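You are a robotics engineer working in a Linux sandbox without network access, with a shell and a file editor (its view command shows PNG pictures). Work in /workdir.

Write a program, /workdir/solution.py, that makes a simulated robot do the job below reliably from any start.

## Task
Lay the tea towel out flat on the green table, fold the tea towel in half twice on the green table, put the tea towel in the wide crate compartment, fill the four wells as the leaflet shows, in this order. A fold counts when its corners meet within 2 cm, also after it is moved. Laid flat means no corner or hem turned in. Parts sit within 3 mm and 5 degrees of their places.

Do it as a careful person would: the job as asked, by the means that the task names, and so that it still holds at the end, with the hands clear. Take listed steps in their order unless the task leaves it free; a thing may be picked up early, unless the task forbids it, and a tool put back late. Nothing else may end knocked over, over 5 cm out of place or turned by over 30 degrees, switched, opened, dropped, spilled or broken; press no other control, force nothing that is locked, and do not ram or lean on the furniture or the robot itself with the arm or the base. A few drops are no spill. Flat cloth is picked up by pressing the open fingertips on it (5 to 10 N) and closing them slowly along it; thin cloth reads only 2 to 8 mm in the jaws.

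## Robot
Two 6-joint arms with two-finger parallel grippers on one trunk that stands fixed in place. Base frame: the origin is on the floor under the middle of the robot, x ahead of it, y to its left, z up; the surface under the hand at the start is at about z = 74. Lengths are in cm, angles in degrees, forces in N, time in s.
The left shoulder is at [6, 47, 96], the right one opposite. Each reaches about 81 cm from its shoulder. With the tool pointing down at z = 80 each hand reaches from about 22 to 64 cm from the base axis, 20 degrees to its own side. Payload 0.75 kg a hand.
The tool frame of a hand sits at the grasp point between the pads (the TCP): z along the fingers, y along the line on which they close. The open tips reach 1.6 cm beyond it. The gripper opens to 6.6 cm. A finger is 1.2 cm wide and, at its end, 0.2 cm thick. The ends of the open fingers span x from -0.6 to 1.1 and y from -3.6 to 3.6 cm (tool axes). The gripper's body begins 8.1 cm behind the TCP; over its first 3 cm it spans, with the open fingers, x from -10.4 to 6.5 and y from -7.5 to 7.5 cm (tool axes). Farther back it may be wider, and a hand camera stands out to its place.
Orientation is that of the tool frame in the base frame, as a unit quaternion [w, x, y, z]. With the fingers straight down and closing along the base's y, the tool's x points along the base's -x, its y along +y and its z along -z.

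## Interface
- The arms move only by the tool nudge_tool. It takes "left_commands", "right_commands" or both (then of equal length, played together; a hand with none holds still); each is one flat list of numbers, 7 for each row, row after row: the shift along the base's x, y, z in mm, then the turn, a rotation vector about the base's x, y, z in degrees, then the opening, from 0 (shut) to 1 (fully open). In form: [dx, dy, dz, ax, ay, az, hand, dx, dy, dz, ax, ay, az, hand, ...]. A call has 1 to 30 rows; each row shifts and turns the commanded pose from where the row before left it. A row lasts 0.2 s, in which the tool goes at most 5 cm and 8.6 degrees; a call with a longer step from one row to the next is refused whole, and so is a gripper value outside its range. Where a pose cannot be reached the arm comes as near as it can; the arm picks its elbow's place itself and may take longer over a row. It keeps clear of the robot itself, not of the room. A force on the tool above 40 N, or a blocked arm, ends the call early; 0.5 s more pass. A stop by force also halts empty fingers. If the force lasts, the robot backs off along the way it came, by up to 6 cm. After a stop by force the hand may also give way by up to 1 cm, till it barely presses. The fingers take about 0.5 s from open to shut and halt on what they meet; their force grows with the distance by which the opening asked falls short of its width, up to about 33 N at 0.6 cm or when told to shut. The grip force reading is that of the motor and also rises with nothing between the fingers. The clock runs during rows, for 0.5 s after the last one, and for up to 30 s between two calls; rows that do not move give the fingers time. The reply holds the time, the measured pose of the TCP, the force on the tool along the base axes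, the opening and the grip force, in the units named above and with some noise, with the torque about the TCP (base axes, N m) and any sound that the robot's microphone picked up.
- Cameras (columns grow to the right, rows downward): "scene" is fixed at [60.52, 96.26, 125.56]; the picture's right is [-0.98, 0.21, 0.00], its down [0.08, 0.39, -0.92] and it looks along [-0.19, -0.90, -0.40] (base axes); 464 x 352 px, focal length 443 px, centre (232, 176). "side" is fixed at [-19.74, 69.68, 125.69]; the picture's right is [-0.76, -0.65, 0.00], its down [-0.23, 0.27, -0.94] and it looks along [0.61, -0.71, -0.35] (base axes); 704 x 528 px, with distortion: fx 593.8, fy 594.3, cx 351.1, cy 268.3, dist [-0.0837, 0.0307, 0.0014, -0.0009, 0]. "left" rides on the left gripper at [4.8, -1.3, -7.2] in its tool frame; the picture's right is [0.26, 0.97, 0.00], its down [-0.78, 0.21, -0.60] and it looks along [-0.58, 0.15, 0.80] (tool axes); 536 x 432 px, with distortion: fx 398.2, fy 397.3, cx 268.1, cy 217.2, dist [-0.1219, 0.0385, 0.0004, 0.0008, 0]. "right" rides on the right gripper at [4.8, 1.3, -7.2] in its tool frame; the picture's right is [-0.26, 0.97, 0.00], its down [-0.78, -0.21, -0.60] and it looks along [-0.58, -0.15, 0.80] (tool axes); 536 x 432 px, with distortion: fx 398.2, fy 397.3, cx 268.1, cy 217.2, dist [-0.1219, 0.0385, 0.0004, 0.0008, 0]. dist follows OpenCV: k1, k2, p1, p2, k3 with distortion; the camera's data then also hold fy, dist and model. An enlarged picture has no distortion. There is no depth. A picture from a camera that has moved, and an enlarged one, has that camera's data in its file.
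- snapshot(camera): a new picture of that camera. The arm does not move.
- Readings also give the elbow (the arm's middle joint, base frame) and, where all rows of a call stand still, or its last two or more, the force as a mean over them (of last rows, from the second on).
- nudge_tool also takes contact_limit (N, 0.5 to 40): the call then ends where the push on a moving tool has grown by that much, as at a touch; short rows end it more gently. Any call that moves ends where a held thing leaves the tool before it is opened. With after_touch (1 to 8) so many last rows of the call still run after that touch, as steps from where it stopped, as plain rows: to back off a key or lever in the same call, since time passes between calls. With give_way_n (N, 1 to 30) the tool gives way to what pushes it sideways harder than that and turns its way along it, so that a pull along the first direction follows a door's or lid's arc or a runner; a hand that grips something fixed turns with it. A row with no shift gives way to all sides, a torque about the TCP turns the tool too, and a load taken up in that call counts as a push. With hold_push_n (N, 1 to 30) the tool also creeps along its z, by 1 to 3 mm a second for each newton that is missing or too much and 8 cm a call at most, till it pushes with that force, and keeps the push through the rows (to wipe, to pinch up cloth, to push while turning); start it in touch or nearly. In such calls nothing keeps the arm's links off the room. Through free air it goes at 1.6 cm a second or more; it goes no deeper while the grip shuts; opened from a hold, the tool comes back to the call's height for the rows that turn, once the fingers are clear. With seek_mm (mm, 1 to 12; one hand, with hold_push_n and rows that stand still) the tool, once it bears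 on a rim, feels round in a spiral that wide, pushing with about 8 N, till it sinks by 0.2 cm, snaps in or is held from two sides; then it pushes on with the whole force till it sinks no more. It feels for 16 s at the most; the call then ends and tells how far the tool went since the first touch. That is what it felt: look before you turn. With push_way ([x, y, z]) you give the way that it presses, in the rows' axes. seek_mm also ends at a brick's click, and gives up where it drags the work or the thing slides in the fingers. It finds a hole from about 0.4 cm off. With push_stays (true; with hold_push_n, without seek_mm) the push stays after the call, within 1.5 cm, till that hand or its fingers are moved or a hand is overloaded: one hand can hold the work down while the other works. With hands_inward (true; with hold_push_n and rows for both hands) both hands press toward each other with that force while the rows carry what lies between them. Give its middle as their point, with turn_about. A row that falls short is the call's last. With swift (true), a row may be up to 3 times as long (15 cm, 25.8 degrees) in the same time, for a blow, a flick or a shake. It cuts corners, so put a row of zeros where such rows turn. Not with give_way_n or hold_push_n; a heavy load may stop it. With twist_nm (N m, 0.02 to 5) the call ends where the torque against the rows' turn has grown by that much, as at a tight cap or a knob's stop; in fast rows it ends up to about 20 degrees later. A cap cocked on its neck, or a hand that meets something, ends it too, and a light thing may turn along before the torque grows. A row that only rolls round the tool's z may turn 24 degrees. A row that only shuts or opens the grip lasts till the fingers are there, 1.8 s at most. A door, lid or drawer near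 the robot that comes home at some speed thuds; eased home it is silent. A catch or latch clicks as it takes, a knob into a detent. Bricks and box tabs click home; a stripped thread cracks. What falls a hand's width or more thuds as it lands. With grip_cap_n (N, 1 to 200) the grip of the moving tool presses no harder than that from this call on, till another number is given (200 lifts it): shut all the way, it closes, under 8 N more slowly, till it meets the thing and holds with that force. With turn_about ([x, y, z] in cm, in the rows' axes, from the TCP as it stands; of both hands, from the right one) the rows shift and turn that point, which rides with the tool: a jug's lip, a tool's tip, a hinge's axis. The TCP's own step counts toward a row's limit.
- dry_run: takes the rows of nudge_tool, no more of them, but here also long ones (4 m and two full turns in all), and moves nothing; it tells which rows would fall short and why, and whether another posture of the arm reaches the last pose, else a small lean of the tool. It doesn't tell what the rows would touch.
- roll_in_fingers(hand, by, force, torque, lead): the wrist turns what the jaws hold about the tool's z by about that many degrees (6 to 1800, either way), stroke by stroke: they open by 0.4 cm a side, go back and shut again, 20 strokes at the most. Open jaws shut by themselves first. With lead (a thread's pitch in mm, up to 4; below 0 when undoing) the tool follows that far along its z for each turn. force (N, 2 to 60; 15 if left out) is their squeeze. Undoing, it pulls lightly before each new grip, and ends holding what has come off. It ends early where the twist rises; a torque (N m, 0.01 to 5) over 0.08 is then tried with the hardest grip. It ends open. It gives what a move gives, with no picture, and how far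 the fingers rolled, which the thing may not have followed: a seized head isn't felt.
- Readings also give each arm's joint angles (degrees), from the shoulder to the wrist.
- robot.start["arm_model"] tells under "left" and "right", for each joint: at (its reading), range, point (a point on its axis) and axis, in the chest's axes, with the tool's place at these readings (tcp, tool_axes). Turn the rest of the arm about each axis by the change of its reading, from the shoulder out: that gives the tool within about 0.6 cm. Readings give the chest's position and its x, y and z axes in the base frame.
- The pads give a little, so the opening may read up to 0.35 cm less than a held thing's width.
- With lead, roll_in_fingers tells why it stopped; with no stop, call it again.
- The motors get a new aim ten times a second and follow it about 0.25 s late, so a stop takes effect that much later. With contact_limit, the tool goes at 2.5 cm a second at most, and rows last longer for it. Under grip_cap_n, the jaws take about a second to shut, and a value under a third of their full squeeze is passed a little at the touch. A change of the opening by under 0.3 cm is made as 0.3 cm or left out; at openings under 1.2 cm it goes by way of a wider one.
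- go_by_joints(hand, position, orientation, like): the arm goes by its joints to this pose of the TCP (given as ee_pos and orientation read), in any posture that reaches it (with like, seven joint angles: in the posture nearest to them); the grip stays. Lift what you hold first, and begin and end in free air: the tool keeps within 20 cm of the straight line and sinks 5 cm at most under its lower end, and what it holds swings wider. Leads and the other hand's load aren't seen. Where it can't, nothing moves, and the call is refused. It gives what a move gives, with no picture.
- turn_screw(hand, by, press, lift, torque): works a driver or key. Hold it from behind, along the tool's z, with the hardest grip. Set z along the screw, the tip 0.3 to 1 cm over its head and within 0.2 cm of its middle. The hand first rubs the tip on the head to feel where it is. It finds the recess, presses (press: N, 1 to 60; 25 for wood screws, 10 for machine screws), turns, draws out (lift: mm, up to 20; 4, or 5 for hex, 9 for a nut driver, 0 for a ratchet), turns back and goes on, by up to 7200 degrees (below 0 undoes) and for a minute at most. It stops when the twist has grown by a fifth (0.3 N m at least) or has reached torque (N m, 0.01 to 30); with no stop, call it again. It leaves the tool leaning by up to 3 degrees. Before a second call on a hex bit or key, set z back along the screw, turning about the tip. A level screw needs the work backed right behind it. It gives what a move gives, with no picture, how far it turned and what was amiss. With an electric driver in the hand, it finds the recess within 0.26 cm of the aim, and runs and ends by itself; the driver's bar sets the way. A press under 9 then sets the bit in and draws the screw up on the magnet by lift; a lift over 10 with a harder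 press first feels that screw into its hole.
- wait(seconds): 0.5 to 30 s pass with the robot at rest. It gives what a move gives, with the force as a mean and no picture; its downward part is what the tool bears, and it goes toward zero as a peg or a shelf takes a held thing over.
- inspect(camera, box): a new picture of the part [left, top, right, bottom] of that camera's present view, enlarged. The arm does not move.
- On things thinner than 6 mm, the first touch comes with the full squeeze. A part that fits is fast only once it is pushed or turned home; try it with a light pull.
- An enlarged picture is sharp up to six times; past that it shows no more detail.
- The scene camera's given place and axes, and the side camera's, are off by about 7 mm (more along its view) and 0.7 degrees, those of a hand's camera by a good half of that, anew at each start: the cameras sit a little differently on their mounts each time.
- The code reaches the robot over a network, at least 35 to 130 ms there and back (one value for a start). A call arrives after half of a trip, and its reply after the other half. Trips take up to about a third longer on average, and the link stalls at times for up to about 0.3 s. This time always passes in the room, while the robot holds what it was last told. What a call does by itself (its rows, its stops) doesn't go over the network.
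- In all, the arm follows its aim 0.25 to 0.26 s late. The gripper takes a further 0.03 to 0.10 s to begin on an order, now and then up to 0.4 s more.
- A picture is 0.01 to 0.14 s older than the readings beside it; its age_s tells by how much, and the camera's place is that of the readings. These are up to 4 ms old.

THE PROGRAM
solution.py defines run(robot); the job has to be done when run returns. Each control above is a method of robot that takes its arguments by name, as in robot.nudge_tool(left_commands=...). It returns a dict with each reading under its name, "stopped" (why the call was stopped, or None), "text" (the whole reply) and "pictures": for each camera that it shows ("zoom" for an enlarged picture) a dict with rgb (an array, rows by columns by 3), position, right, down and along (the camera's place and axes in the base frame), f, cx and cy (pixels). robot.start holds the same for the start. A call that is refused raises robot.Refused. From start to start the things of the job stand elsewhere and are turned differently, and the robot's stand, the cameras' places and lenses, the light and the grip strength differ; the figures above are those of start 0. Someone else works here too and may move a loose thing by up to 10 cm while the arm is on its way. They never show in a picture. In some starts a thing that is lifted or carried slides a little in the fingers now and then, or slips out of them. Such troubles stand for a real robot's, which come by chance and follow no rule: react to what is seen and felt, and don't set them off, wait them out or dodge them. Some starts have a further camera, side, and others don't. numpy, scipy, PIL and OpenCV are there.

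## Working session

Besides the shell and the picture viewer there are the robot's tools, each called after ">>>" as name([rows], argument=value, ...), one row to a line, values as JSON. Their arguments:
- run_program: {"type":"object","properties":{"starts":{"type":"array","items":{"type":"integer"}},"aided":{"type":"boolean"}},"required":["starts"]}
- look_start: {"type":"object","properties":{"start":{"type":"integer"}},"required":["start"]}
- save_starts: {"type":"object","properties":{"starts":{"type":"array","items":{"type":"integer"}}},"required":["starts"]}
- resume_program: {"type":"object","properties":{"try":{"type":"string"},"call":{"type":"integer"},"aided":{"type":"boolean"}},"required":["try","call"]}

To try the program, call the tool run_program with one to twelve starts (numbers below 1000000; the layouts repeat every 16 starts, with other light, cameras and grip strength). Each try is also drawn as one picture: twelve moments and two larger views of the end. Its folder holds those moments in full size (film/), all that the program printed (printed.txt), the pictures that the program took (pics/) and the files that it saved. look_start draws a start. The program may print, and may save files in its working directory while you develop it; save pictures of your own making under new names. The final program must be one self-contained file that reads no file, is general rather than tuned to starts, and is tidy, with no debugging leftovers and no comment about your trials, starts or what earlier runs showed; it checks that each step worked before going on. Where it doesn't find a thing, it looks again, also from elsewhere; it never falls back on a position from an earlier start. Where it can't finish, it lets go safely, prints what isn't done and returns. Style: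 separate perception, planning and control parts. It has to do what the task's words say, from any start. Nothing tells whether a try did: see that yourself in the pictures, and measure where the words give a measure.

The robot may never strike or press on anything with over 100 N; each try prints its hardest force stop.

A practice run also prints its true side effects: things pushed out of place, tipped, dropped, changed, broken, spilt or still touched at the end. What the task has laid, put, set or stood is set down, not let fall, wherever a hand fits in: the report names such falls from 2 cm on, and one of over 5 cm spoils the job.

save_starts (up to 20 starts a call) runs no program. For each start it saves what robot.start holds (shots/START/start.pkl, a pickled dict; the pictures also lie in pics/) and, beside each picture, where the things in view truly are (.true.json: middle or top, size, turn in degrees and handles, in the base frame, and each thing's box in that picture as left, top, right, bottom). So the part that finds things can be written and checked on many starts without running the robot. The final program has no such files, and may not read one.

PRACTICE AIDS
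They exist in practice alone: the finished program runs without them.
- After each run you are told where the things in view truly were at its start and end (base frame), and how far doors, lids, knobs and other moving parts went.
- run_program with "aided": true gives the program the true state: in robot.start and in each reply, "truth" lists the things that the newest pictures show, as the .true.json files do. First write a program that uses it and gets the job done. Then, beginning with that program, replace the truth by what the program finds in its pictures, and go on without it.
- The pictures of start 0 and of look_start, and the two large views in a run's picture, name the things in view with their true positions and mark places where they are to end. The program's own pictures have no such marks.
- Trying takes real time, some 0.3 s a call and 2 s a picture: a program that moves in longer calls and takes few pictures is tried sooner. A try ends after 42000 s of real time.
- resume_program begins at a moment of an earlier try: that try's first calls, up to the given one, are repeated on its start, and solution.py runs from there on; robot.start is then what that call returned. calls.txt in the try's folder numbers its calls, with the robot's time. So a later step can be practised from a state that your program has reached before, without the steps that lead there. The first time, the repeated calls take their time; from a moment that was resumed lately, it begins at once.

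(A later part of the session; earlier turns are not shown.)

>>> run_program(starts=[96,97,98,100,101,102,104,105,106,107,109,110], aided=true)

```text
start 96: the program ran to its end; ended at 674 s after 439 calls; force stops 0; side effects: none; picture: runs/020_start96/film.png
truly, at the start (base frame, cm): tea towel middle [50.5, -1.8, 75.9], its own corners [[42.8, 6.1, 74.1], [51.4, 5.1, 74.1], [61.1, 6.1, 74.1], [52.5, -19.1, 74.2]], 28% lying open; green table top [55.0, -14.0, 74.0], turned 90.0 degrees; wide crate compartment top [42.0, -40.5, 74.5], turned -90.0 degrees; candle tin middle [71.5, 28.8, 76.8], turned -127.0 degrees; wax melt bar middle [50.0, 11.7, 77.7], turned -149.0 degrees; blue matchbox middle [51.9, 35.8, 76.8], turned 110.0 degrees; small oil bottle middle [39.9, 23.9, 77.8], turned 53.0 degrees; gift crate middle [42.0, -44.0, 75.8], turned -90.0 degrees
truly, at the end (base frame, cm): tea towel middle [40.3, -31.4, 75.6], its own corners [[29.4, -14.5, 74.1], [30.9, -16.8, 74.1], [51.8, -45.9, 74.6], [49.8, -46.1, 77.5]], 34% lying open; green table top [55.0, -14.0, 74.0], turned 90.0 degrees; wide crate compartment top [42.0, -40.4, 74.5], turned -90.0 degrees; candle tin middle [51.5, -54.5, 78.2], turned 111.0 degrees; wax melt bar middle [44.4, -54.6, 79.1], turned -91.0 degrees; blue matchbox middle [38.4, -54.5, 78.2], turned 89.0 degrees; small oil bottle middle [32.2, -54.5, 79.2], turned -29.0 degrees; gift crate middle [41.9, -43.9, 75.8], turned -90.0 degrees

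start 97: the program ran to its end; ended at 619 s after 413 calls; force stops 0; side effects: none; picture: runs/020_start97/film.png
truly, at the start (base frame, cm): tea towel middle [45.1, -7.6, 75.8], its own corners [[36.3, -1.5, 74.1], [44.1, -1.4, 74.1], [51.6, 3.2, 74.1], [53.2, -23.7, 74.2]], 29% lying open; green table top [54.9, -19.0, 74.0], turned 90.0 degrees; wide crate compartment top [42.0, -45.5, 74.5], turned -90.0 degrees; candle tin middle [57.5, 0.9, 76.8], turned 67.0 degrees; wax melt bar middle [54.2, 16.1, 77.7], turned 75.0 degrees; blue matchbox middle [39.7, 16.6, 76.8], turned -89.0 degrees; small oil bottle middle [34.4, 24.8, 77.8], turned -76.0 degrees; gift crate middle [42.0, -49.0, 75.8], turned -90.0 degrees; leaflet middle [70.7, -44.4, 87.3], turned -80.0 degrees
truly, at the end (base frame, cm): tea towel middle [37.0, -35.3, 76.2], its own corners [[45.9, -33.5, 74.7], [40.2, -32.4, 74.5], [49.1, -51.6, 74.9], [43.5, -40.1, 74.6]], 27% lying open; green table top [54.9, -19.0, 74.0], turned 90.0 degrees; wide crate compartment top [42.0, -45.5, 74.5], turned -90.0 degrees; candle tin middle [51.6, -59.6, 78.2], turned -33.0 degrees; wax melt bar middle [44.6, -59.6, 79.1], turned -90.0 degrees; blue matchbox middle [38.5, -59.5, 78.2], turned 91.0 degrees; small oil bottle middle [32.2, -59.5, 79.2], turned 161.0 degrees; gift crate middle [42.0, -49.0, 75.8], turned -90.0 degrees; leaflet middle [70.7, -44.4, 87.3], turned -80.0 degrees

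start 98: the program ran to its end; ended at 508 s after 328 calls; force stops 0; side effects: none; picture: runs/020_start98/film.png
truly, at the start (base frame, cm): tea towel middle [40.2, 4.6, 76.0], its own corners [[38.1, 15.3, 74.1], [43.4, 9.9, 74.1], [56.4, 0.1, 76.7], [33.0, -10.7, 74.3]], 27% lying open; green table top [54.9, -4.0, 74.0], turned 90.0 degrees; wide crate compartment top [42.0, -30.5, 74.5], turned -90.0 degrees; candle tin middle [48.5, 20.3, 76.8], turned 151.0 degrees; wax melt bar middle [69.0, 23.9, 77.7], turned 103.0 degrees; blue matchbox middle [47.5, 49.8, 76.8], turned 152.0 degrees; small oil bottle middle [30.1, 22.2, 77.8], turned -166.0 degrees; gift crate middle [42.0, -34.0, 75.8], turned -90.0 degrees
truly, at the end (base frame, cm): tea towel middle [40.6, 28.8, 74.5], its own corners [[36.4, 13.7, 74.1], [36.0, 14.7, 74.1], [37.3, 17.6, 75.6], [30.3, 31.5, 74.1]], 31% lying open; green table top [54.9, -4.0, 74.0], turned 90.0 degrees; wide crate compartment top [42.3, -30.6, 74.5], turned -90.0 degrees; candle tin middle [50.9, -44.7, 79.4], turned 44.0 degrees; wax melt bar middle [57.0, 40.3, 77.7], turned 46.0 degrees; blue matchbox middle [54.0, 47.2, 76.8], turned -180.0 degrees; small oil bottle middle [63.4, 44.2, 77.8], turned -131.0 degrees; gift crate middle [42.3, -34.1, 75.8], turned -90.0 degrees; leaflet middle [72.6, -39.8, 87.3], turned -85.0 degrees
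Stopped: the candle tin is not in sight. Not done: put the candle tin in its well, put the wax melt bar in its well, put the matchbox in its well, put the oil bottle in its well.

start 100: the program ran to its end; ended at 682 s after 415 calls; force stops 0; side effects: none; picture: runs/020_start100/film.png
truly, at the start (base frame, cm): tea towel middle [43.8, -0.7, 75.9], its own corners [[40.7, 9.6, 74.1], [47.0, 5.1, 74.1], [60.6, -2.7, 74.1], [37.7, -12.9, 74.1]], 26% lying open; green table top [54.9, -14.0, 74.0], turned 90.0 degrees; wide crate compartment top [42.0, -40.5, 74.5], turned -90.0 degrees; candle tin middle [64.4, 16.4, 76.8], turned -4.0 degrees; wax melt bar middle [56.0, 16.7, 77.7], turned 164.0 degrees; blue matchbox middle [50.9, 38.7, 76.8], turned 65.0 degrees; small oil bottle middle [30.1, 7.4, 77.8], turned 166.0 degrees; gift crate middle [42.0, -44.0, 75.8], turned -90.0 degrees
truly, at the end (base frame, cm): tea towel middle [38.7, -29.5, 75.7], its own corners [[33.8, -24.5, 74.1], [36.7, -18.8, 74.2], [41.7, -36.9, 74.6], [46.8, -46.0, 76.4]], 30% lying open; green table top [54.9, -14.0, 74.0], turned 90.0 degrees; wide crate compartment top [41.6, -41.4, 74.5], turned -93.0 degrees; candle tin middle [50.5, -56.0, 78.2], turned -4.0 degrees; wax melt bar middle [43.6, -55.7, 79.1], turned -93.0 degrees; blue matchbox middle [31.1, -0.6, 76.8], turned 30.0 degrees; small oil bottle middle [61.1, 29.8, 77.8], turned 159.0 degrees; gift crate middle [41.5, -44.9, 75.8], turned -93.0 degrees; leaflet middle [71.5, -48.3, 87.3], turned -78.0 degrees
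Stopped: the crate is not in sight. Not done: put the matchbox in its well, put the oil bottle in its well.

start 101: the program ran to its end; ended at 615 s after 405 calls; force stops 0; side effects: none; picture: runs/020_start101/film.png
truly, at the start (base frame, cm): tea towel middle [46.6, 11.8, 75.9], its own corners [[38.0, 18.8, 74.1], [46.6, 19.0, 74.1], [59.8, 20.1, 76.7], [50.5, -5.8, 74.1]], 28% lying open; green table top [54.9, -4.0, 74.0], turned 90.0 degrees; wide crate compartment top [42.0, -30.5, 74.5], turned -90.0 degrees; candle tin middle [59.0, 48.4, 76.8], turned -82.0 degrees; wax melt bar middle [28.0, 35.3, 77.7], turned -161.0 degrees; blue matchbox middle [40.6, 21.9, 76.8], turned -156.0 degrees; small oil bottle middle [34.4, 40.6, 77.8], turned -174.0 degrees
truly, at the end (base frame, cm): tea towel middle [41.6, -30.9, 75.1], its own corners [[53.0, -34.8, 74.6], [52.6, -37.3, 74.7], [52.1, -38.5, 76.3], [51.8, -37.8, 76.5]], 25% lying open; green table top [54.9, -4.0, 74.0], turned 90.0 degrees; wide crate compartment top [42.3, -30.4, 74.5], turned -90.0 degrees; candle tin middle [51.9, -44.4, 78.2], turned 134.0 degrees; wax melt bar middle [44.9, -44.4, 79.1], turned 90.0 degrees; blue matchbox middle [38.9, -44.5, 78.2], turned 90.0 degrees; small oil bottle middle [32.6, -44.5, 79.2], turned 79.0 degrees; gift crate middle [42.3, -33.9, 75.8], turned -90.0 degrees; leaflet middle [73.3, -38.4, 87.3], turned -97.0 degrees

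start 102: the program ran to its end; ended at 437 s after 303 calls; force stops 0; side effects: none; picture: runs/020_start102/film.png
truly, at the start (base frame, cm): tea towel middle [41.2, -7.5, 76.1], its own corners [[38.7, 3.1, 74.1], [44.6, -3.3, 74.1], [57.5, -8.8, 74.1], [32.8, -22.6, 74.1]], 29% lying open; green table top [54.9, -14.0, 74.0], turned 90.0 degrees; wide crate compartment top [42.0, -40.5, 74.5], turned -90.0 degrees; candle tin middle [32.9, 11.3, 76.8], turned 174.0 degrees; wax melt bar middle [48.1, 15.2, 77.7], turned 45.0 degrees; blue matchbox middle [60.3, 23.0, 76.8], turned -25.0 degrees; small oil bottle middle [54.2, 32.1, 77.8], turned -123.0 degrees; gift crate middle [42.0, -44.0, 75.8], turned -90.0 degrees
truly, at the end (base frame, cm): tea towel middle [38.6, 2.1, 74.3], its own corners [[28.1, -20.2, 75.1], [53.0, -19.8, 74.8], [52.8, 24.4, 74.6], [29.0, 23.0, 75.9]], 83% lying open; green table top [54.9, -14.0, 74.0], turned 90.0 degrees; wide crate compartment top [42.0, -40.5, 74.5], turned -90.0 degrees; candle tin middle [31.6, 0.2, 77.0], turned 175.0 degrees; wax melt bar middle [60.5, 38.0, 77.7], turned -14.0 degrees; blue matchbox middle [53.4, 41.8, 76.8], turned 1.0 degrees; small oil bottle middle [54.2, 32.1, 77.8], turned -123.0 degrees; gift crate middle [42.0, -44.0, 75.8], turned -90.0 degrees; leaflet middle [72.0, -43.5, 87.3], turned -94.0 degrees
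Stopped: the candle tin is not in sight. Not done: put the candle tin in its well, put the wax melt bar in its well, put the matchbox in its well, put the oil bottle in its well.

start 104: the program ran to its end; ended at 444 s after 325 calls; force stops 0; side effects: none; picture: runs/020_start104/film.png
truly, at the start (base frame, cm): tea towel middle [48.6, -6.6, 75.7], its own corners [[40.3, 0.0, 74.1], [48.1, -0.4, 74.1], [61.2, 1.8, 76.7], [50.5, -23.8, 74.2]], 28% lying open; green table top [60.0, -19.0, 74.0], turned 90.0 degrees; wide crate compartment top [47.0, -45.5, 74.5], turned -90.0 degrees; candle tin middle [47.1, 8.4, 76.8], turned -145.0 degrees; wax melt bar middle [55.4, 18.1, 77.7], turned -61.0 degrees; blue matchbox middle [30.5, 5.1, 76.8], turned 28.0 degrees; small oil bottle middle [57.6, 25.7, 77.8], turned -165.0 degrees
truly, at the end (base frame, cm): tea towel middle [39.2, -5.6, 74.4], its own corners [[45.6, -31.7, 74.1], [29.1, -24.1, 74.4], [29.2, 19.0, 74.3], [58.2, 11.4, 74.1]], 79% lying open; green table top [60.0, -19.0, 74.0], turned 90.0 degrees; wide crate compartment top [47.0, -45.5, 74.5], turned -90.0 degrees; candle tin middle [33.2, 0.3, 77.1], turned -160.0 degrees; wax melt bar middle [55.8, 36.5, 77.7], turned -16.0 degrees; blue matchbox middle [65.6, 25.4, 76.8], turned 60.0 degrees; small oil bottle middle [57.6, 25.7, 77.8], turned -165.0 degrees; gift crate middle [47.0, -49.0, 75.8], turned -90.0 degrees
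Stopped: the candle tin is not in sight. Not done: put the candle tin in its well, put the wax melt bar in its well, put the matchbox in its well, put the oil bottle in its well.

start 105: the program ran to its end; ended at 381 s after 265 calls; force stops 0; side effects: none; picture: runs/020_start105/film.png
truly, at the start (base frame, cm): tea towel middle [44.6, -1.0, 75.9], its own corners [[40.7, 9.1, 74.1], [46.8, 5.4, 74.1], [59.8, 1.9, 74.1], [38.5, -13.9, 74.1]], 25% lying open; green table top [54.9, -14.0, 74.0], turned 90.0 degrees; wide crate compartment top [42.0, -40.5, 74.5], turned -90.0 degrees; candle tin middle [51.6, 21.7, 76.8], turned -177.0 degrees; wax melt bar middle [44.8, 36.0, 77.7], turned 108.0 degrees; blue matchbox middle [31.3, 6.9, 76.8], turned 66.0 degrees; small oil bottle middle [27.1, 30.3, 77.8], turned 178.0 degrees
truly, at the end (base frame, cm): tea towel middle [42.8, 0.4, 74.2], its own corners [[56.0, -23.1, 74.1], [30.1, -22.0, 74.1], [27.7, 22.9, 75.1], [58.6, 21.8, 74.1]], 94% lying open; green table top [54.9, -14.0, 74.0], turned 90.0 degrees; wide crate compartment top [42.0, -40.5, 74.5], turned -90.0 degrees; candle tin middle [31.9, -0.1, 76.9], turned 36.0 degrees; wax melt bar middle [53.3, 41.3, 77.7], turned -179.0 degrees; blue matchbox middle [63.5, 30.4, 76.8], turned 150.0 degrees; small oil bottle middle [60.1, 37.3, 77.8], turned -141.0 degrees; gift crate middle [42.0, -44.0, 75.8], turned -90.0 degrees; leaflet middle [71.6, -34.4, 87.3], turned -88.0 degrees
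Stopped: the candle tin is not in sight. Not done: put the candle tin in its well, put the wax melt bar in its well, put the matchbox in its well, put the oil bottle in its well.

start 106: the program ran to its end; ended at 380 s after 267 calls; force stops 0; side effects: none; picture: runs/020_start106/film.png
truly, at the start (base frame, cm): tea towel middle [52.2, -3.0, 76.0], its own corners [[44.2, 4.8, 74.1], [53.2, 3.2, 74.1], [62.9, 4.0, 74.1], [55.2, -18.9, 74.2]], 25% lying open; green table top [55.0, -14.0, 74.0], turned 90.0 degrees; wide crate compartment top [42.0, -40.5, 74.5], turned -90.0 degrees; candle tin middle [47.9, 34.7, 76.8], turned -151.0 degrees; wax melt bar middle [49.2, 20.4, 77.7], turned -132.0 degrees; blue matchbox middle [60.8, 35.5, 76.8], turned -52.0 degrees; small oil bottle middle [26.5, 8.3, 77.8], turned -20.0 degrees; gift crate middle [42.0, -44.0, 75.8], turned -90.0 degrees
truly, at the end (base frame, cm): tea towel middle [41.0, 3.4, 74.2], its own corners [[53.0, 27.6, 74.1], [29.5, 20.9, 74.5], [29.1, -20.0, 75.5], [57.1, -16.0, 74.7]], 86% lying open; green table top [55.0, -14.0, 74.0], turned 90.0 degrees; wide crate compartment top [42.0, -40.5, 74.5], turned -90.0 degrees; candle tin middle [32.3, -1.7, 77.1], turned 165.0 degrees; wax melt bar middle [54.5, 31.4, 77.7], turned 164.0 degrees; blue matchbox middle [60.8, 35.5, 76.8], turned -52.0 degrees; small oil bottle middle [65.6, 41.3, 77.8], turned 128.0 degrees; gift crate middle [42.0, -44.0, 75.8], turned -90.0 degrees
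Stopped: the candle tin is not in sight. Not done: put the candle tin in its well, put the wax melt bar in its well, put the matchbox in its well, put the oil bottle in its well.

start 107: the program ran to its end; ended at 50 s after 43 calls; force stops 0; side effects: none; picture: runs/020_start107/film.png
truly, at the start (base frame, cm): tea towel middle [44.9, -1.6, 75.9], its own corners [[39.0, 8.2, 74.1], [46.6, 3.1, 74.1], [61.6, 2.0, 74.1], [45.6, -18.2, 74.2]], 28% lying open; green table top [54.9, -14.0, 74.0], turned 90.0 degrees; wide crate compartment top [42.0, -40.5, 74.5], turned -90.0 degrees; candle tin middle [68.4, 16.6, 76.8], turned 47.0 degrees; wax melt bar middle [49.0, 26.2, 77.7], turned -43.0 degrees; blue matchbox middle [38.3, 23.4, 76.8], turned 172.0 degrees; small oil bottle middle [23.5, 27.4, 77.8], turned 97.0 degrees; gift crate middle [42.0, -44.0, 75.8], turned -90.0 degrees
truly, at the end (base frame, cm): tea towel middle [44.9, -1.6, 75.9], its own corners [[39.0, 8.2, 74.1], [46.6, 3.1, 74.1], [61.6, 2.0, 74.1], [45.6, -18.2, 74.2]], 28% lying open; green table top [54.9, -14.0, 74.0], turned 90.0 degrees; wide crate compartment top [42.0, -40.5, 74.5], turned -90.0 degrees; candle tin middle [68.4, 16.6, 76.8], turned 47.0 degrees; wax melt bar middle [49.0, 26.2, 77.7], turned -43.0 degrees; blue matchbox middle [38.3, 23.4, 76.8], turned 172.0 degrees; small oil bottle middle [23.5, 27.4, 77.8], turned 97.0 degrees; gift crate middle [42.0, -44.0, 75.8], turned -90.0 degrees
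Stopped: the oil bottle is not in sight. Not done: make room for the towel, lay the towel flat, fold it, fold it again, put it in the crate, put the candle tin in its well, put the wax melt bar in its well, put the matchbox in its well, put the oil bottle in its well.

start 109: the program ran to its end; ended at 796 s after 522 calls; force stops 0; side effects: none; picture: runs/020_start109/film.png
truly, at the start (base frame, cm): tea towel middle [49.9, -14.3, 75.9], its own corners [[42.2, -5.7, 74.1], [50.3, -7.8, 74.1], [63.3, -6.8, 74.2], [51.3, -31.2, 74.2]], 29% lying open; wide crate compartment top [47.0, -45.5, 74.5], turned -90.0 degrees; candle tin middle [60.8, 4.1, 76.8], turned 57.0 degrees; wax melt bar middle [50.7, 18.4, 77.7], turned 163.0 degrees; blue matchbox middle [30.3, 14.5, 76.8], turned 159.0 degrees; small oil bottle middle [43.6, 35.8, 77.8], turned 35.0 degrees; gift crate middle [47.0, -49.0, 75.8], turned -90.0 degrees
truly, at the end (base frame, cm): tea towel middle [47.1, -45.3, 75.0], its own corners [[58.2, -54.0, 74.6], [58.4, -50.6, 74.6], [57.4, -51.6, 75.2], [57.3, -52.9, 74.8]], 27% lying open; green table top [59.9, -19.0, 74.0], turned 90.0 degrees; wide crate compartment top [46.7, -46.2, 74.5], turned -90.0 degrees; candle tin middle [56.2, -60.3, 78.2], turned -50.0 degrees; wax melt bar middle [49.3, -60.3, 79.1], turned -91.0 degrees; blue matchbox middle [43.2, -60.2, 78.2], turned -90.0 degrees; small oil bottle middle [36.8, -60.2, 79.2], turned -106.0 degrees; gift crate middle [46.7, -49.7, 75.8], turned -90.0 degrees

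start 110: the program ran to its end; ended at 419 s after 274 calls; force stops 0; side effects: none; picture: runs/020_start110/film.png
truly, at the start (base frame, cm): tea towel middle [46.5, -15.2, 76.1], its own corners [[42.3, -4.9, 74.1], [49.4, -10.0, 74.1], [59.2, -13.1, 76.9], [40.0, -28.5, 74.2]], 25% lying open; green table top [54.9, -24.0, 74.0], turned 90.0 degrees; wide crate compartment top [42.0, -50.5, 74.5], turned -90.0 degrees; candle tin middle [41.5, 27.8, 76.8], turned 133.0 degrees; wax melt bar middle [37.9, 5.7, 77.7], turned -30.0 degrees; blue matchbox middle [49.1, 9.1, 76.8], turned -135.0 degrees; small oil bottle middle [28.9, 15.4, 77.8], turned -178.0 degrees; gift crate middle [42.0, -54.0, 75.8], turned -90.0 degrees; leaflet middle [67.6, -57.9, 87.3], turned -89.0 degrees
truly, at the end (base frame, cm): tea towel middle [38.7, -39.3, 75.6], its own corners [[29.9, -25.7, 74.1], [29.7, -26.2, 74.2], [40.6, -48.1, 74.6], [49.8, -49.9, 74.6]], 34% lying open; green table top [54.9, -24.0, 74.0], turned 90.0 degrees; wide crate compartment top [42.0, -50.5, 74.5], turned -90.0 degrees; candle tin middle [32.0, 0.1, 76.8], turned 115.0 degrees; wax melt bar middle [70.2, 26.1, 77.7], turned -30.0 degrees; blue matchbox middle [59.4, 25.9, 76.8], turned -120.0 degrees; small oil bottle middle [64.2, 31.3, 77.8], turned -112.0 degrees; gift crate middle [42.0, -54.0, 75.8], turned -90.0 degrees; leaflet middle [67.6, -57.9, 87.3], turned -89.0 degrees
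Stopped: the crate is not in sight. Not done: put the candle tin in its well, put the wax melt bar in its well, put the matchbox in its well, put the oil bottle in its well.
```

```bash
cd /workdir/runs; for s in 96 97 98 100 101 102 104 105 106 107 109 110; do echo "== $s $(grep -o 'release.*' 020_start$s/dev.txt)"; grep "FAILURE\|NOTE\|GIVEN\|DONE [fp][lao]\|RIM\|NOT FOUND" 020_start$s/dev.txt | sed "s/ [0-9]*r\]/]/; s/the commanded pose is now the measured one//; s/'//g; s/NOTE nudge_tool//; s/stopped: stopped in//; s/FAILURE/F/; s/\[[a-z_, ]*, \([a-z_]*, [a-z_]*\)\]/(\1)/" | cut -c1-110 | awk '{printf "%s ; ", $0} END {print ""}' | cut -c1-1100; done
```

```text
== 96 release 2.0
[109 144s] F a pinch missed the towel (take_long_hem, pinch) ; [159 220s] DONE flatten ; [180 254s] DONE fold_lengthwise ; [212 310s] DONE fold_across ; [241 360s] F the towel does not lie folded inside the compartment (run, pack) ; [241 360s] TOWEL GIVEN UP in pack ; [263 395s] F the candle tin is not where it was (transfer, pick) ; [429 644s] RIM r tip [ 31.77 -54.75  81.42] err [ 0.23 -0.21  0.12] op 3.09 F [ 0.3 -0.2 -5.1] ; [430 660s]  [ row 3 (right hand): it sank and bears again, or is held from two sides; the commanded pose is no ; 
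== 97 release 2.4
[153 216s] DONE flatten ; [174 251s] DONE fold_lengthwise ; [206 304s] DONE fold_across ; [236 355s] F the towel does not lie folded inside the compartment (run, pack) ; [236 355s] TOWEL GIVEN UP in pack ; [238 359s] F the candle tin is not where it was (transfer, pick) ; 
== 98 release 3.2
[128 182s] F a pinch missed the towel (take_long_hem, pinch) ; [179 264s] DONE flatten ; [199 292s] DONE fold_lengthwise ; [250 383s] F the second fold is not even (fold_across, see_packet) ; [250 383s] TOWEL GIVEN UP in fold_across ; [252 390s] F the candle tin is not where it was (transfer, pick) ; [261 401s] F the candle tin is not where it was (transfer, pick) ; [306 465s] RIM r tip [ 51.52 -44.9   81.4 ] err [0.03 0.08 0.1 ] op 5.43 F [-0.6 -0.2 -5.6] ; [307 483s]  [the right tool went since the first touch: [-0.56, -0.01, -0.8]] ; [327 504s] F the candle tin is not in sight (fill_well, find_item) ; 
== 100 release 2.4
[113 151s] F a pinch missed the towel (take_long_hem, pinch) ; [166 234s] DONE flatten ; [188 270s] DONE fold_lengthwise ; [223 330s] DONE fold_across ; [252 381s] F the towel does not lie folded inside the compartment (run, pack) ; [252 381s] TOWEL GIVEN UP in pack ; [330 502s] RIM r tip [ 45.3  -54.47  82.57] err [0.13 0.05 0.07] op 1.74 F [ 2.9 -0.3 -4.6] ; [331 520s]  [the right tool went since the first touch: [0.55, -0.2, -0.23]] ; [331 520s] F an item does not go into its well (transfer, insert) ; [401 636s] RIM r tip [ 38.97 -54.97  81.56] err [ 0.04 -0.17  0.16] op 1.44 F [ 1.8  0.3 -4.4] ; [402 655s]  [the right tool went since the first touch: [0.24, -0.89, -0.15]] ; [402 655s] F an item does not go into its well (transfer, insert) ; [414 678s] F the crate is not in sight (see_well, refit_crate) ; 
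== 101 release 3.2
[114 172s] DONE flatten ; [136 204s] DONE fold_lengthwise ; [184 281s] DONE fold_across ; [243 372s] DONE pack ; 
== 102 release 2.0
[112 160s] F a pinch missed the towel (take_long_hem, pinch) ; [264 374s] F the towel does not lie flat [<module>, practice, main, run, flatten] ; [264 374s] TOWEL GIVEN UP in flatten ; [285 414s] F the candle tin is not where it was (transfer, pick) ; [302 432s] F the candle tin is not in sight (transfer, find_item) ; 
== 104 release 3.2
[46 60s] F the candle tin is not where it was (transfer, pick) ; [69 90s] F the matchbox is not where it was (transfer, pick) ; [141 185s] F a pinch missed the towel (take_long_hem, pinch) ; [276 376s] F the towel does not lie flat [<module>, practice, main, run, flatten] ; [276 376s] TOWEL GIVEN UP in flatten ; [278 380s] F the candle tin is not where it was (transfer, pick) ; [307 421s] F the candle tin is not where it was (transfer, pick) ; [324 440s] F the candle tin is not in sight (transfer, find_item) ; 
== 105 release 2.0
[30 29s] NOT FOUND oil bottle ; [59 73s] F the candle tin is not where it was (transfer, pick) ; [82 101s] F the oil bottle is not where it was (transfer, pick) ; [202 286s] DONE flatten ; [212 300s] F a pinch missed the towel (fold_lengthwise, pinch) ; [212 300s] TOWEL GIVEN UP in fold_lengthwise ; [218 313s] F the candle tin is not where it was (transfer, pick) ; [247 358s] F the candle tin is not where it was (transfer, pick) ; [264 377s] F the candle tin is not in sight (transfer, find_item) ; 
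== 106 release 2.4
[229 322s] F the towel does not lie flat [<module>, practice, main, run, flatten] ; [229 322s] TOWEL GIVEN UP in flatten ; [249 357s] F the candle tin is not where it was (transfer, pick) ; [266 375s] F the candle tin is not in sight (transfer, find_item) ; 
== 107 release 3.2
[30 28s] NOT FOUND oil bottle ; [42 46s] F the oil bottle is not in sight (place_of, find_item) ; 
== 109 release 2.4
[32 38s] F the oil bottle is not where it was (transfer, pick) ; [93 113s] F the candle tin is not where it was (transfer, pick) ; [152 188s] F a pinch missed the towel (take_long_hem, pinch) ; [203 265s] DONE flatten ; [225 296s] DONE fold_lengthwise ; [276 382s] DONE fold_across ; [306 434s] DONE pack ; [310 437s] F the candle tin is not where it was (transfer, pick) ; [391 553s] RIM r tip [ 49.59 -60.07  82.23] err [ 0.15 -0.4  -0.27] op 1.75 F [ 0.5  0.2 -6.4] ; [392 560s]  [ row 3 (right hand): it sank and bears again, or is held from two sides; the commanded pose is no ; [431 623s] RIM r tip [ 43.85 -59.97  81.57] err [ 0.12 -0.13  0.17] op 1.44 F [ 2.6 -0.9 -4.6] ; [432 641s]  [the right tool went since the first touch: [-0.65, -0.25, -0.28]] ; [432 641s] F an item does not go into its well (transfer, insert) ; [462 693s] RIM r tip [ 43.44 -60.18  81.63] err [ 0.07 -0.16  0.23] op 1.43 F [-0.1 -0.7 -4.5] ; [463 712s]  [the right tool went since the first touch: [-0.81, -0.57, -0.26]] ; [474 728s] F the oil bottle is not where it was (transfer, pick) ; 
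== 110 release 3.2
[32 38s] F the candle tin is not where it was (transfer, pick) ; [165 239s] DONE flatten ; [185 273s] DONE fold_lengthwise ; [219 332s] DONE fold_across ; [248 383s] F the towel does not lie folded inside the compartment (run, pack) ; [248 383s] TOWEL GIVEN UP in pack ; [250 386s] F the candle tin is not where it was (transfer, pick) ; [273 415s] F the crate is not in sight (see_well, refit_crate) ; 
```

```bash
cd /workdir/dev; cat > st.py <<'E'
import sys,re
run,stage,pat=sys.argv[1:4]
for s in sys.argv[4:]:
    on=False; print('==',s)
    for l in open(f'/workdir/runs/{run}_start{s}/dev.txt'):
        if ' STAGE ' in l: on=bool(re.search(stage,l))
        if on and re.search(pat,l):
            l=re.sub(r' \d+s \d+r\]',']',l.strip()); l=l.replace('array(','').replace('])',']').replace("'",''); l=re.sub(r', 74\.[12]\]',']',l); l=re.sub(r'(\d\.\d)\d+',r'\1',l) if ' op ' not in l and 'err' not in l else l
            print(re.sub(r'[ ,]+',' ',l).replace('[ ','[').replace(' ]',']')[:210])
E
python3 st.py 020 flatten 'hem|\] is |trailed|FAIL|seen' 96 102 106 | sed 's/seen.*L/seen L/'
```

```text
== 96
[74] seen L [28.0 28.0] W [21.7 21.8] rag 10.2 area 379
[76] is open 0.2 top 80.1 [[42.8 6.1] [51.4 5.1] [61.1 6.1] [52.5 -19.1]]
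[76] hem [[60.4 5.7] [52.2 -19.1]] 31.0 pull [-7.3 4.]
[86] seen L [30.0 28.3] W [26.0 25.9] rag 14.1 area 438
[88] is open 0.3 top 79.4 [[35.7 9.9] [44.6 8.4] [60.6 7.3] [45.5 -16.3]]
[88] hem [[60.3 7.0] [45.2 -16.3]] 31.5 pull [-5.9 5.]
[98] seen L [25.4 21.4] W [32.3 32.2] rag 15.8 area 451
[100] is open 0.3 top 79.2 [[30.2 14.9] [39.9 12.2] [57.1 9.1] [38.1 -11.9]]
[100] hem [[56.8 8.5] [37.8 -11.9]] 31.0 pull [0. 0.]
[109] FAILURE a pinch missed the towel [main run flatten take_long_hem pinch]
[118] seen L [30. 28.7] W [26.8 26.8] rag 14.7 area 454
[120] is open 0.3 top 79.2 [[30.2 14.9] [39.9 12.2] [57.0 8.4] [37.5 -12.7 74.3]]
[120] hem [[56.6 8.] [37.4 -12.8]] 30.5 pull [0. 0.]
[135] trailed open 0.4 top 95.1 [[58.6 -3.0] [29.8 -14.6] [32.5 17.3 94.8] [35.6 11.7 74.9]]
[157] seen L [45.3 44.] W [30.8 31.5] rag 1.0 area 1402
[159] is open 0.9 top 75.2 [[58.9 -21.7] [28.4 -20.3] [28.0 23.5] [58.6 23.7 75.1]]
== 102
[76] seen L [26.4 26.8] W [24.5 25.4] rag 11.1 area 418
[78] is open 0.2 top 80.5 [[38.7 3.1] [44.6 -3.3] [57.5 -8.8] [32.8 -22.6]]
[78] hem [[57.5 -9.1] [32.9 -22.6]] 31.2 pull [-8.6 14.]
[88] seen L [28.5 33.4] W [29.8 29.0] rag 16.9 area 569
[90] is open 0.4 top 79.6 [[30.8 15.9] [36.6 9.1] [55.4 -7.7] [26.2 -15.3]]
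[90] hem [[55.7 -8.3] [26.9 -15.7]] 31.5 pull [-0.8 21.]
[101] seen L [28.5 32.8] W [31.3 30.2] rag 16.1 area 601
[103] is open 0.4 top 79.0 [[30.4 36.1] [35.9 30.1] [52.9 8.9] [22.5 6.2]]
[103] hem [[53.2 8.3] [22.9 6.0]] 31.7 pull [0. 0.]
[112] FAILURE a pinch missed the towel [main run flatten take_long_hem pinch]
[120] seen L [31.1 36.2] W [31.2 29.6] rag 16.7 area 629
[122] is open 0.4 top 79.0 [[30.4 36.1] [35.9 30.1] [52.9 9.1] [22.9 6.1]]
[122] hem [[53.1 8.5] [23.3 5.9]] 31.2 pull [0. 0.]
[140] trailed open 0.2 top 95.4 [[44.6 1.4] [38.6 -10.8] [30.7 16.5 94.0] [37.1 7.8 75.1]]
[163] seen L [44.7 41.1] W [30.3 31.3] rag 2.5 area 1356
[165] is open 0.9 top 76.6 [[58.3 -22.7] [31.6 -14.5] [25.9 20.8] [55.3 19.2]]
[165] hem [[57.2 19.6] [58.2 -22.9]] 42.7 pull [0. 0.]
[187] seen L [44.8 45.0] W [28.8 28.4] rag 0.6 area 1285
[189] is open 0.8 top 75.9 [[31.5 -20.1 75.0] [58.2 -18.8 74.8] [57.5 25.3 74.9] [32.0 23.4 74.5]]
[189] hem [[30.0 24.5] [30.2 -20.4]] 45.0 pull [0. 0.]
[212] seen L [45.3 44.7] W [27.5 28.5] rag 0.6 area 1280
[214] is open 0.8 top 77.4 [[30.6 -20.8 75.0] [56.0 -21.0 74.8] [57.6 23.7 74.7] [31.5 22.3 76.2]]
[214] hem [[30.4 23.8] [29.0 -21.0]] 45.0 pull [0. 0.]
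[237] seen L [44.9 44.5] W [25.7 27.6] rag 0.8 area 1216
[239] is open 0.8 top 76.5 [[28.7 -20.6 75.8] [52.2 -20.3 74.8] [52.3 24.0 74.6] [26.3 22.6 76.2]]
[239] hem [[25.7 22.7] [27.0 -20.9]] 44.0 pull [0. 0.]
[262] seen L [44.8 44.2] W [27.6 25.6] rag 1.1 area 1193
[264] is open 0.8 top 76.6 [[27.9 -20.3 75.3] [53.0 -19.8 74.8] [52.8 24.4 74.6] [29.0 23.1 75.9]]
[264] FAILURE the towel does not lie flat [<module> practice main run flatten]
== 106
[75] seen L [28.0 27.8] W [20.8 20.6] rag 8.9 area 364
[77] is open 0.2 top 80.6 [[44.2 4.8] [53.2 3.2] [62.9 4.0] [55.2 -18.9]]
[77] hem [[62.6 4.3] [55.1 -18.4]] 29.7 pull [-7.7 8.]
[85] seen L [27.8 31.0] W [25.6 25.0] rag 13.6 area 464
[87] is open 0.3 top 79.9 [[37.1 12.7] [46.0 8.7] [63.9 4.4] [47.3 -17.1 74.4]]
[87] hem [[63.6 4.7] [47.4 -16.8]] 31.2 pull [-7.7 9.]
[97] seen L [27.0 33.6] W [28.8 27.3] rag 16.3 area 539
[99] is open 0.3 top 78.8 [[30.2 21.2] [38.4 16.0] [59.9 8.4] [38.6 -11.8 74.3]]
[99] hem [[59.6 8.8] [38.5 -11.3]] 31.5 pull [-0.4 10.]
[111] seen L [38.3 36.5] W [33.2 26.9] rag 14.9 area 702
[113] is open 0.4 top 78.8 [[29.2 30.7] [37.6 25.7] [59.8 8.5] [35.3 -7.0 74.3]]
[113] hem [[59.3 8.8] [35.1 -6.6]] 31.2 pull [-0.2 10.]
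[124] seen L [36.9 35.8] W [24.7 24.7] rag 9.8 area 713
[126] is open 0.4 top 78.4 [[28.9 40.3] [37.2 35.2] [56.3 10.5] [33.0 2.5 74.3]]
[126] hem [[29.4 40.6] [33.6 2.7]] 43.2 pull [0. 0.]
[149] seen L [44.9 44.3] W [29.6 25.0] rag 10.5 area 945
[151] is open 0.6 top 78.2 [[40.9 21.5] [39.0 23.7 74.4] [56.7 -14.0] [28.4 -17.9]]
[151] hem [[39.6 27.3] [56.5 -13.6]] 46.0 pull [0. 0.]
[175] seen L [45.7 45.2] W [28.5 28.2] rag 3.4 area 1219
[177] is open 0.8 top 76.0 [[53.4 27.1] [29.8 21.0 74.4] [30.9 -20.9 74.7] [57.2 -17.3 75.1]]
[177] hem [[52.9 27.4] [56.7 -17.4]] 45.7 pull [0. 0.]
[201] seen L [45.4 45.9] W [26.6 25.5] rag 1.6 area 1227
[203] is open 0.8 top 75.8 [[32.7 24.3 74.5] [53.2 20.6] [56.3 -21.3] [33.1 -19.4 75.2]]
[203] hem [[52.8 24.3] [56.0 -21.0]] 46.7 pull [0. 0.]
[227] seen L [45.7 45.9] W [28.2 24.8] rag 1.3 area 1235
[229] is open 0.8 top 75.8 [[53.3 27.7] [29.7 21.4 74.4] [30.7 -20.5 75.1] [57.3 -15.9 74.7]]
[229] FAILURE the towel does not lie flat [<module> practice main run flatten]
```

```bash
cd /workdir/dev; python3 st.py 020 flatten '\] is |trailed|\] pinch \[|pinched [lr]|FAIL' 97 98 100 101 104 105 109 110 | sed 's/ tip.* op / op /; s/ F \[.*//' | awk '/pinched/{printf " %s%s", $3,$5; next} /^==/{printf "\n%s",$0; next} {printf "\n%s", $0}' | cut -c1-150
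```

```text
== 97
[89] is open 0.2 top 79.9 [[36.3 -1.5] [44.1 -1.4] [51.6 3.2] [53.2 -23.7]]
[89] pinch [(l [51.0 -0.9] -16 24 [2.4 2.9]) (r [51.5 -19.6] 43 0 [2.3 3.2])] l0.16 r0.21
[104] trailed open 0.3 top 95.4 [[53.4 -4.9] [22.6 -10.1] [30.0 16.3 93.3] [37.7 7.1 76.7]]
[105] pinch [(r [24.4 -7.3] 157 9 [2.9 2.4])] r0.21
[129] is open 0.9 top 76.4 [[59.2 -24.4] [28.3 -24.0] [26.3 16.5] [56.1 20.5 76.0]]
[129] pinch [(l [53.5 18.0] -87 0 [2.2 3.4]) (r [55.4 -22.3] 90 -6 [2.2 3.4])] l0.18 r0.21
[153] is open 0.9 top 76.0 [[28.0 -25.2 75.8] [57.6 -24.3 76.0] [58.2 20.0 74.9] [26.9 19.8 74.5]]
== 98
[91] is open 0.2 top 81.4 [[38.1 15.3] [43.4 9.9] [56.4 0.1 76.7] [33.0 -10.7 74.3]]
[101] is open 0.4 top 80.0 [[31.2 22.4] [37.1 17.1] [56.4 0.9] [27.7 -7.7 74.3]]
[117] is open 0.4 top 78.8 [[29.6 33.9] [35.5 29.2] [53.5 7.9] [24.0 2.1 74.3]]
[117] pinch [(l [50.1 8.6] -106 12 [2.6 2.6]) (r [26.7 5.6] 175 6 [2.2 3.7])] l0.0 r0.23
[128] FAILURE a pinch missed the towel [main run flatten take_long_hem pinch]
[140] is open 0.4 top 78.8 [[29.6 33.9] [35.5 29.2] [53.5 8.0] [23.6 1.5]]
[140] pinch [(l [50.0 8.7] -105 12 [2.6 2.6]) (r [26.3 5.5] 170 6 [2.2 3.7])] l0.16 r0.26
[157] trailed open 0.3 top 95.0 [[51.5 -2.7] [35.9 -13.2] [31.6 16.7 93.8] [38.0 9.5 74.4]]
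[158] pinch [(r [37.3 -9.8] 127 0 [2.1 3.3])] r0.23
[179] is open 0.9 top 75.6 [[58.2 -12.0] [27.5 -10.7] [28.2 33.7] [58.9 30.4]]
== 100
[91] is open 0.2 top 80.6 [[40.7 9.6] [47.0 5.1] [60.6 -2.7] [37.7 -12.9]]
[102] is open 0.3 top 79.6 [[30.9 19.5] [38.0 14.9] [54.3 5.0] [34.5 -9.6]]
[102] pinch [(l [50.7 4.7] -79 15 [2.4 2.4]) (r [35.9 -5.4] 18 0 [2.2 3.4])] l0.0 r0.22
[113] FAILURE a pinch missed the towel [main run flatten take_long_hem pinch]
[123] is open 0.3 top 79.5 [[30.9 19.5] [38.0 14.9] [54.2 5.2] [34.2 -9.9 74.8]]
[123] pinch [(l [49.5 5.1] -9 6 [2.6 2.6]) (r [35.7 -5.6] -11 0 [2.5 3.2])] l1.1 r0.18
[140] trailed open 0.3 top 94.7 [[54.6 -5.0] [24.0 -6.1] [35.3 19.7 93.5] [40.0 7.1 74.6]]
[141] pinch [(r [26.5 -3.6] 144 6 [2.9 2.4])] r0.22
[166] is open 0.9 top 75.6 [[58.4 -19.0] [27.3 -18.2] [26.8 25.3 74.5] [57.3 25.7 74.4]]
== 101
[75] is open 0.2 top 80.9 [[38.0 18.8] [46.6 19.0] [59.8 20.1 76.7] [50.5 -5.8]]
[75] pinch [(l [60.8 17.3] -41 12 [2.4 2.4]) (r [50.7 -1.6] 39 15 [2.2 3.4])] l0.17 r0.21
[91] trailed open 0.4 top 95.6 [[58.4 3.7] [34.6 -16.3] [30.7 16.5 95.6] [36.8 6.9 75.4]]
[92] pinch [(r [37.9 -13.8] 110 0 [3.3 4.6])] r0.24
[114] is open 0.9 top 75.8 [[57.0 -12.2] [26.4 -9.6] [27.4 33.9] [57.6 33.1 74.3]]
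== 104
[95] is open 0.2 top 80.1 [[40.3 0.0] [48.1 -0.4] [61.2 1.8 76.7] [50.5 -23.8]]
[107] is open 0.3 top 78.7 [[32.5 11.7] [40.5 11.4] [58.3 7.8 77.0] [39.7 -13.2]]
[119] is open 0.3 top 78.6 [[32.3 23.4] [40.4 23.2] [59.9 10.9 76.7] [33.7 -0.8]]
[131] is open 0.3 top 78.9 [[32.0 30.9] [40.1 31.3] [60.3 12.6] [33.1 7.4]]
[131] pinch [(l [55.9 13.3] -88 18 [3.2 2.5]) (r [36.4 9.6] 114 27 [3.2 2.5])] l0.0 r0.0
[141] FAILURE a pinch missed the towel [main run flatten take_long_hem pinch]
[150] is open 0.3 top 78.8 [[32.0 30.9] [40.1 31.2] [60.2 12.9] [33.1 7.7 74.4]]
[150] pinch [(l [55.3 13.1] -75 9 [3.8 2.5]) (r [37.3 9.8] -75 -24 [3.8 2.5])] l0.24 r0.21
[167] trailed open 0.3 top 95.2 [[58.2 -12.1 74.8] [31.4 -1.4] [33.8 18.6 93.8] [28.3 7.4]]
[168] pinch [(r [35.2 -5.5] 79 0 [1.8 2.8])] r0.21
[193] is open 0.9 top 76.8 [[54.2 -29.1] [34.6 -23.6] [28.5 19.2] [58.3 15.3]]
[193] pinch [(l [32.1 16.5] -99 0 [2.2 4.]) (r [34.1 -23.7] 85 0 [2.2 4.])] l0.28 r0.24
[221] is open 0.8 top 77.6 [[51.9 -29.8] [32.7 -24.1] [28.8 19.6] [59.2 14.8]]
[221] pinch [(l [32.8 16.9] -97 0 [2.2 4.3]) (r [34.0 -23.6] 83 0 [2.2 4.3])] l0.24 r0.24
[249] is open 0.8 top 77.4 [[49.4 -30.7] [31.3 -24.2] [29.2 19.6] [59.3 13.2]]
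[249] pinch [(l [33.0 16.9] -96 0 [2.2 4.3]) (r [34.3 -23.5] 81 0 [2.2 4.3])] l0.21 r0.42
[276] is open 0.7 top 76.6 [[45.7 -31.7] [29.2 -24.4 74.5] [29.4 19.2] [58.3 11.4]]
[276] FAILURE the towel does not lie flat [<module> practice main run flatten]
== 105
[122] is open 0.2 top 80.4 [[40.7 9.1] [46.8 5.4] [59.8 1.9] [38.5 -13.9]]
[134] is open 0.3 top 79.3 [[32.7 14.3] [39.0 10.7] [59.7 2.5] [38.5 -13.9]]
[147] is open 0.5 top 78.2 [[29.5 26.6 75.1] [36.3 23.2] [59.9 2.2] [33.7 -10.9]]
[162] is open 0.5 top 78.0 [[28.8 39.6] [35.8 40.1] [58.2 16.9] [33.6 0.0]]
[162] pinch [(l [54.7 15.6] -75 3 [2.6 2.6]) (r [34.3 4.3] 27 0 [2.2 3.7])] l0.17 r0.25
[177] trailed open 0.4 top 94.8 [[57.6 -1.7] [29.0 -13.6] [31.4 17.0 93.8] [41.0 5.6 75.0]]
[178] pinch [(r [31.5 -10.7] 112 0 [2.1 3.3])] r0.21
[202] is open 0.9 top 75.4 [[58.4 -21.7] [28.3 -20.6] [27.5 23.1 75.2] [58.1 23.3]]
== 109
[119] is open 0.2 top 81.0 [[42.2 -5.7] [50.3 -7.8] [63.3 -6.8] [51.3 -31.2]]
[130] is open 0.3 top 79.9 [[35.1 10.4] [42.3 11.2] [61.4 2.3] [38.3 -15.1]]
[142] is open 0.3 top 79.5 [[34.0 28.6] [41.3 29.6] [60.6 17.3] [34.5 4.6]]
[142] pinch [(l [56.6 15.8] -71 9 [2.6 2.6]) (r [36.5 8.4] 2 27 [2.2 3.7])] l0.0 r0.25
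[152] FAILURE a pinch missed the towel [main run flatten take_long_hem pinch]
[162] is open 0.3 top 79.5 [[34.0 28.6] [41.3 29.6] [60.2 17.2] [34.1 4.5]]
[162] pinch [(l [56.1 16.] -74 6 [2.6 2.6]) (r [36.0 8.3] 1 24 [2.2 3.7])] l0.21 r0.23
[179] trailed open 0.4 top 95.1 [[60.6 2.9] [34.8 -14.7] [33.2 16.6 94.3] [37.0 3.8 75.0]]
[180] pinch [(r [36.3 -11.6] 120 0 [2.3 3.5])] r0.25
[203] is open 0.9 top 75.1 [[60.6 -25.5] [29.8 -24.7] [29.1 18.2] [59.9 19.7]]
== 110
[100] is open 0.2 top 80.7 [[42.3 -4.9] [49.4 -10.0] [59.2 -13.1 76.9] [40.0 -28.5]]
[110] is open 0.3 top 80.2 [[29.1 13.4] [36.3 8.5] [52.8 -1.8 76.9] [29.2 -14.9]]
[122] is open 0.3 top 79.4 [[28.4 30.0] [35.7 25.5] [51.5 9.2 76.9] [24.8 3.9]]
[122] pinch [(l [50.2 7.1] -85 9 [2.6 2.6]) (r [28.2 6.5] 165 6 [2.2 3.7])] l0.17 r0.24
[140] trailed open 0.2 top 95.4 [[52.1 1.8 74.4] [39.4 -5.8] [30.5 15.8 95.4] [46.8 12.0]]
[141] pinch [(r [41.7 -3.4] 109 0 [2.2 3.4])] r0.24
[165] is open 0.9 top 75.4 [[58.1 -26.7 74.3] [27.5 -24.8 74.5] [27.0 18.6] [58.0 18.4 75.3]]
```

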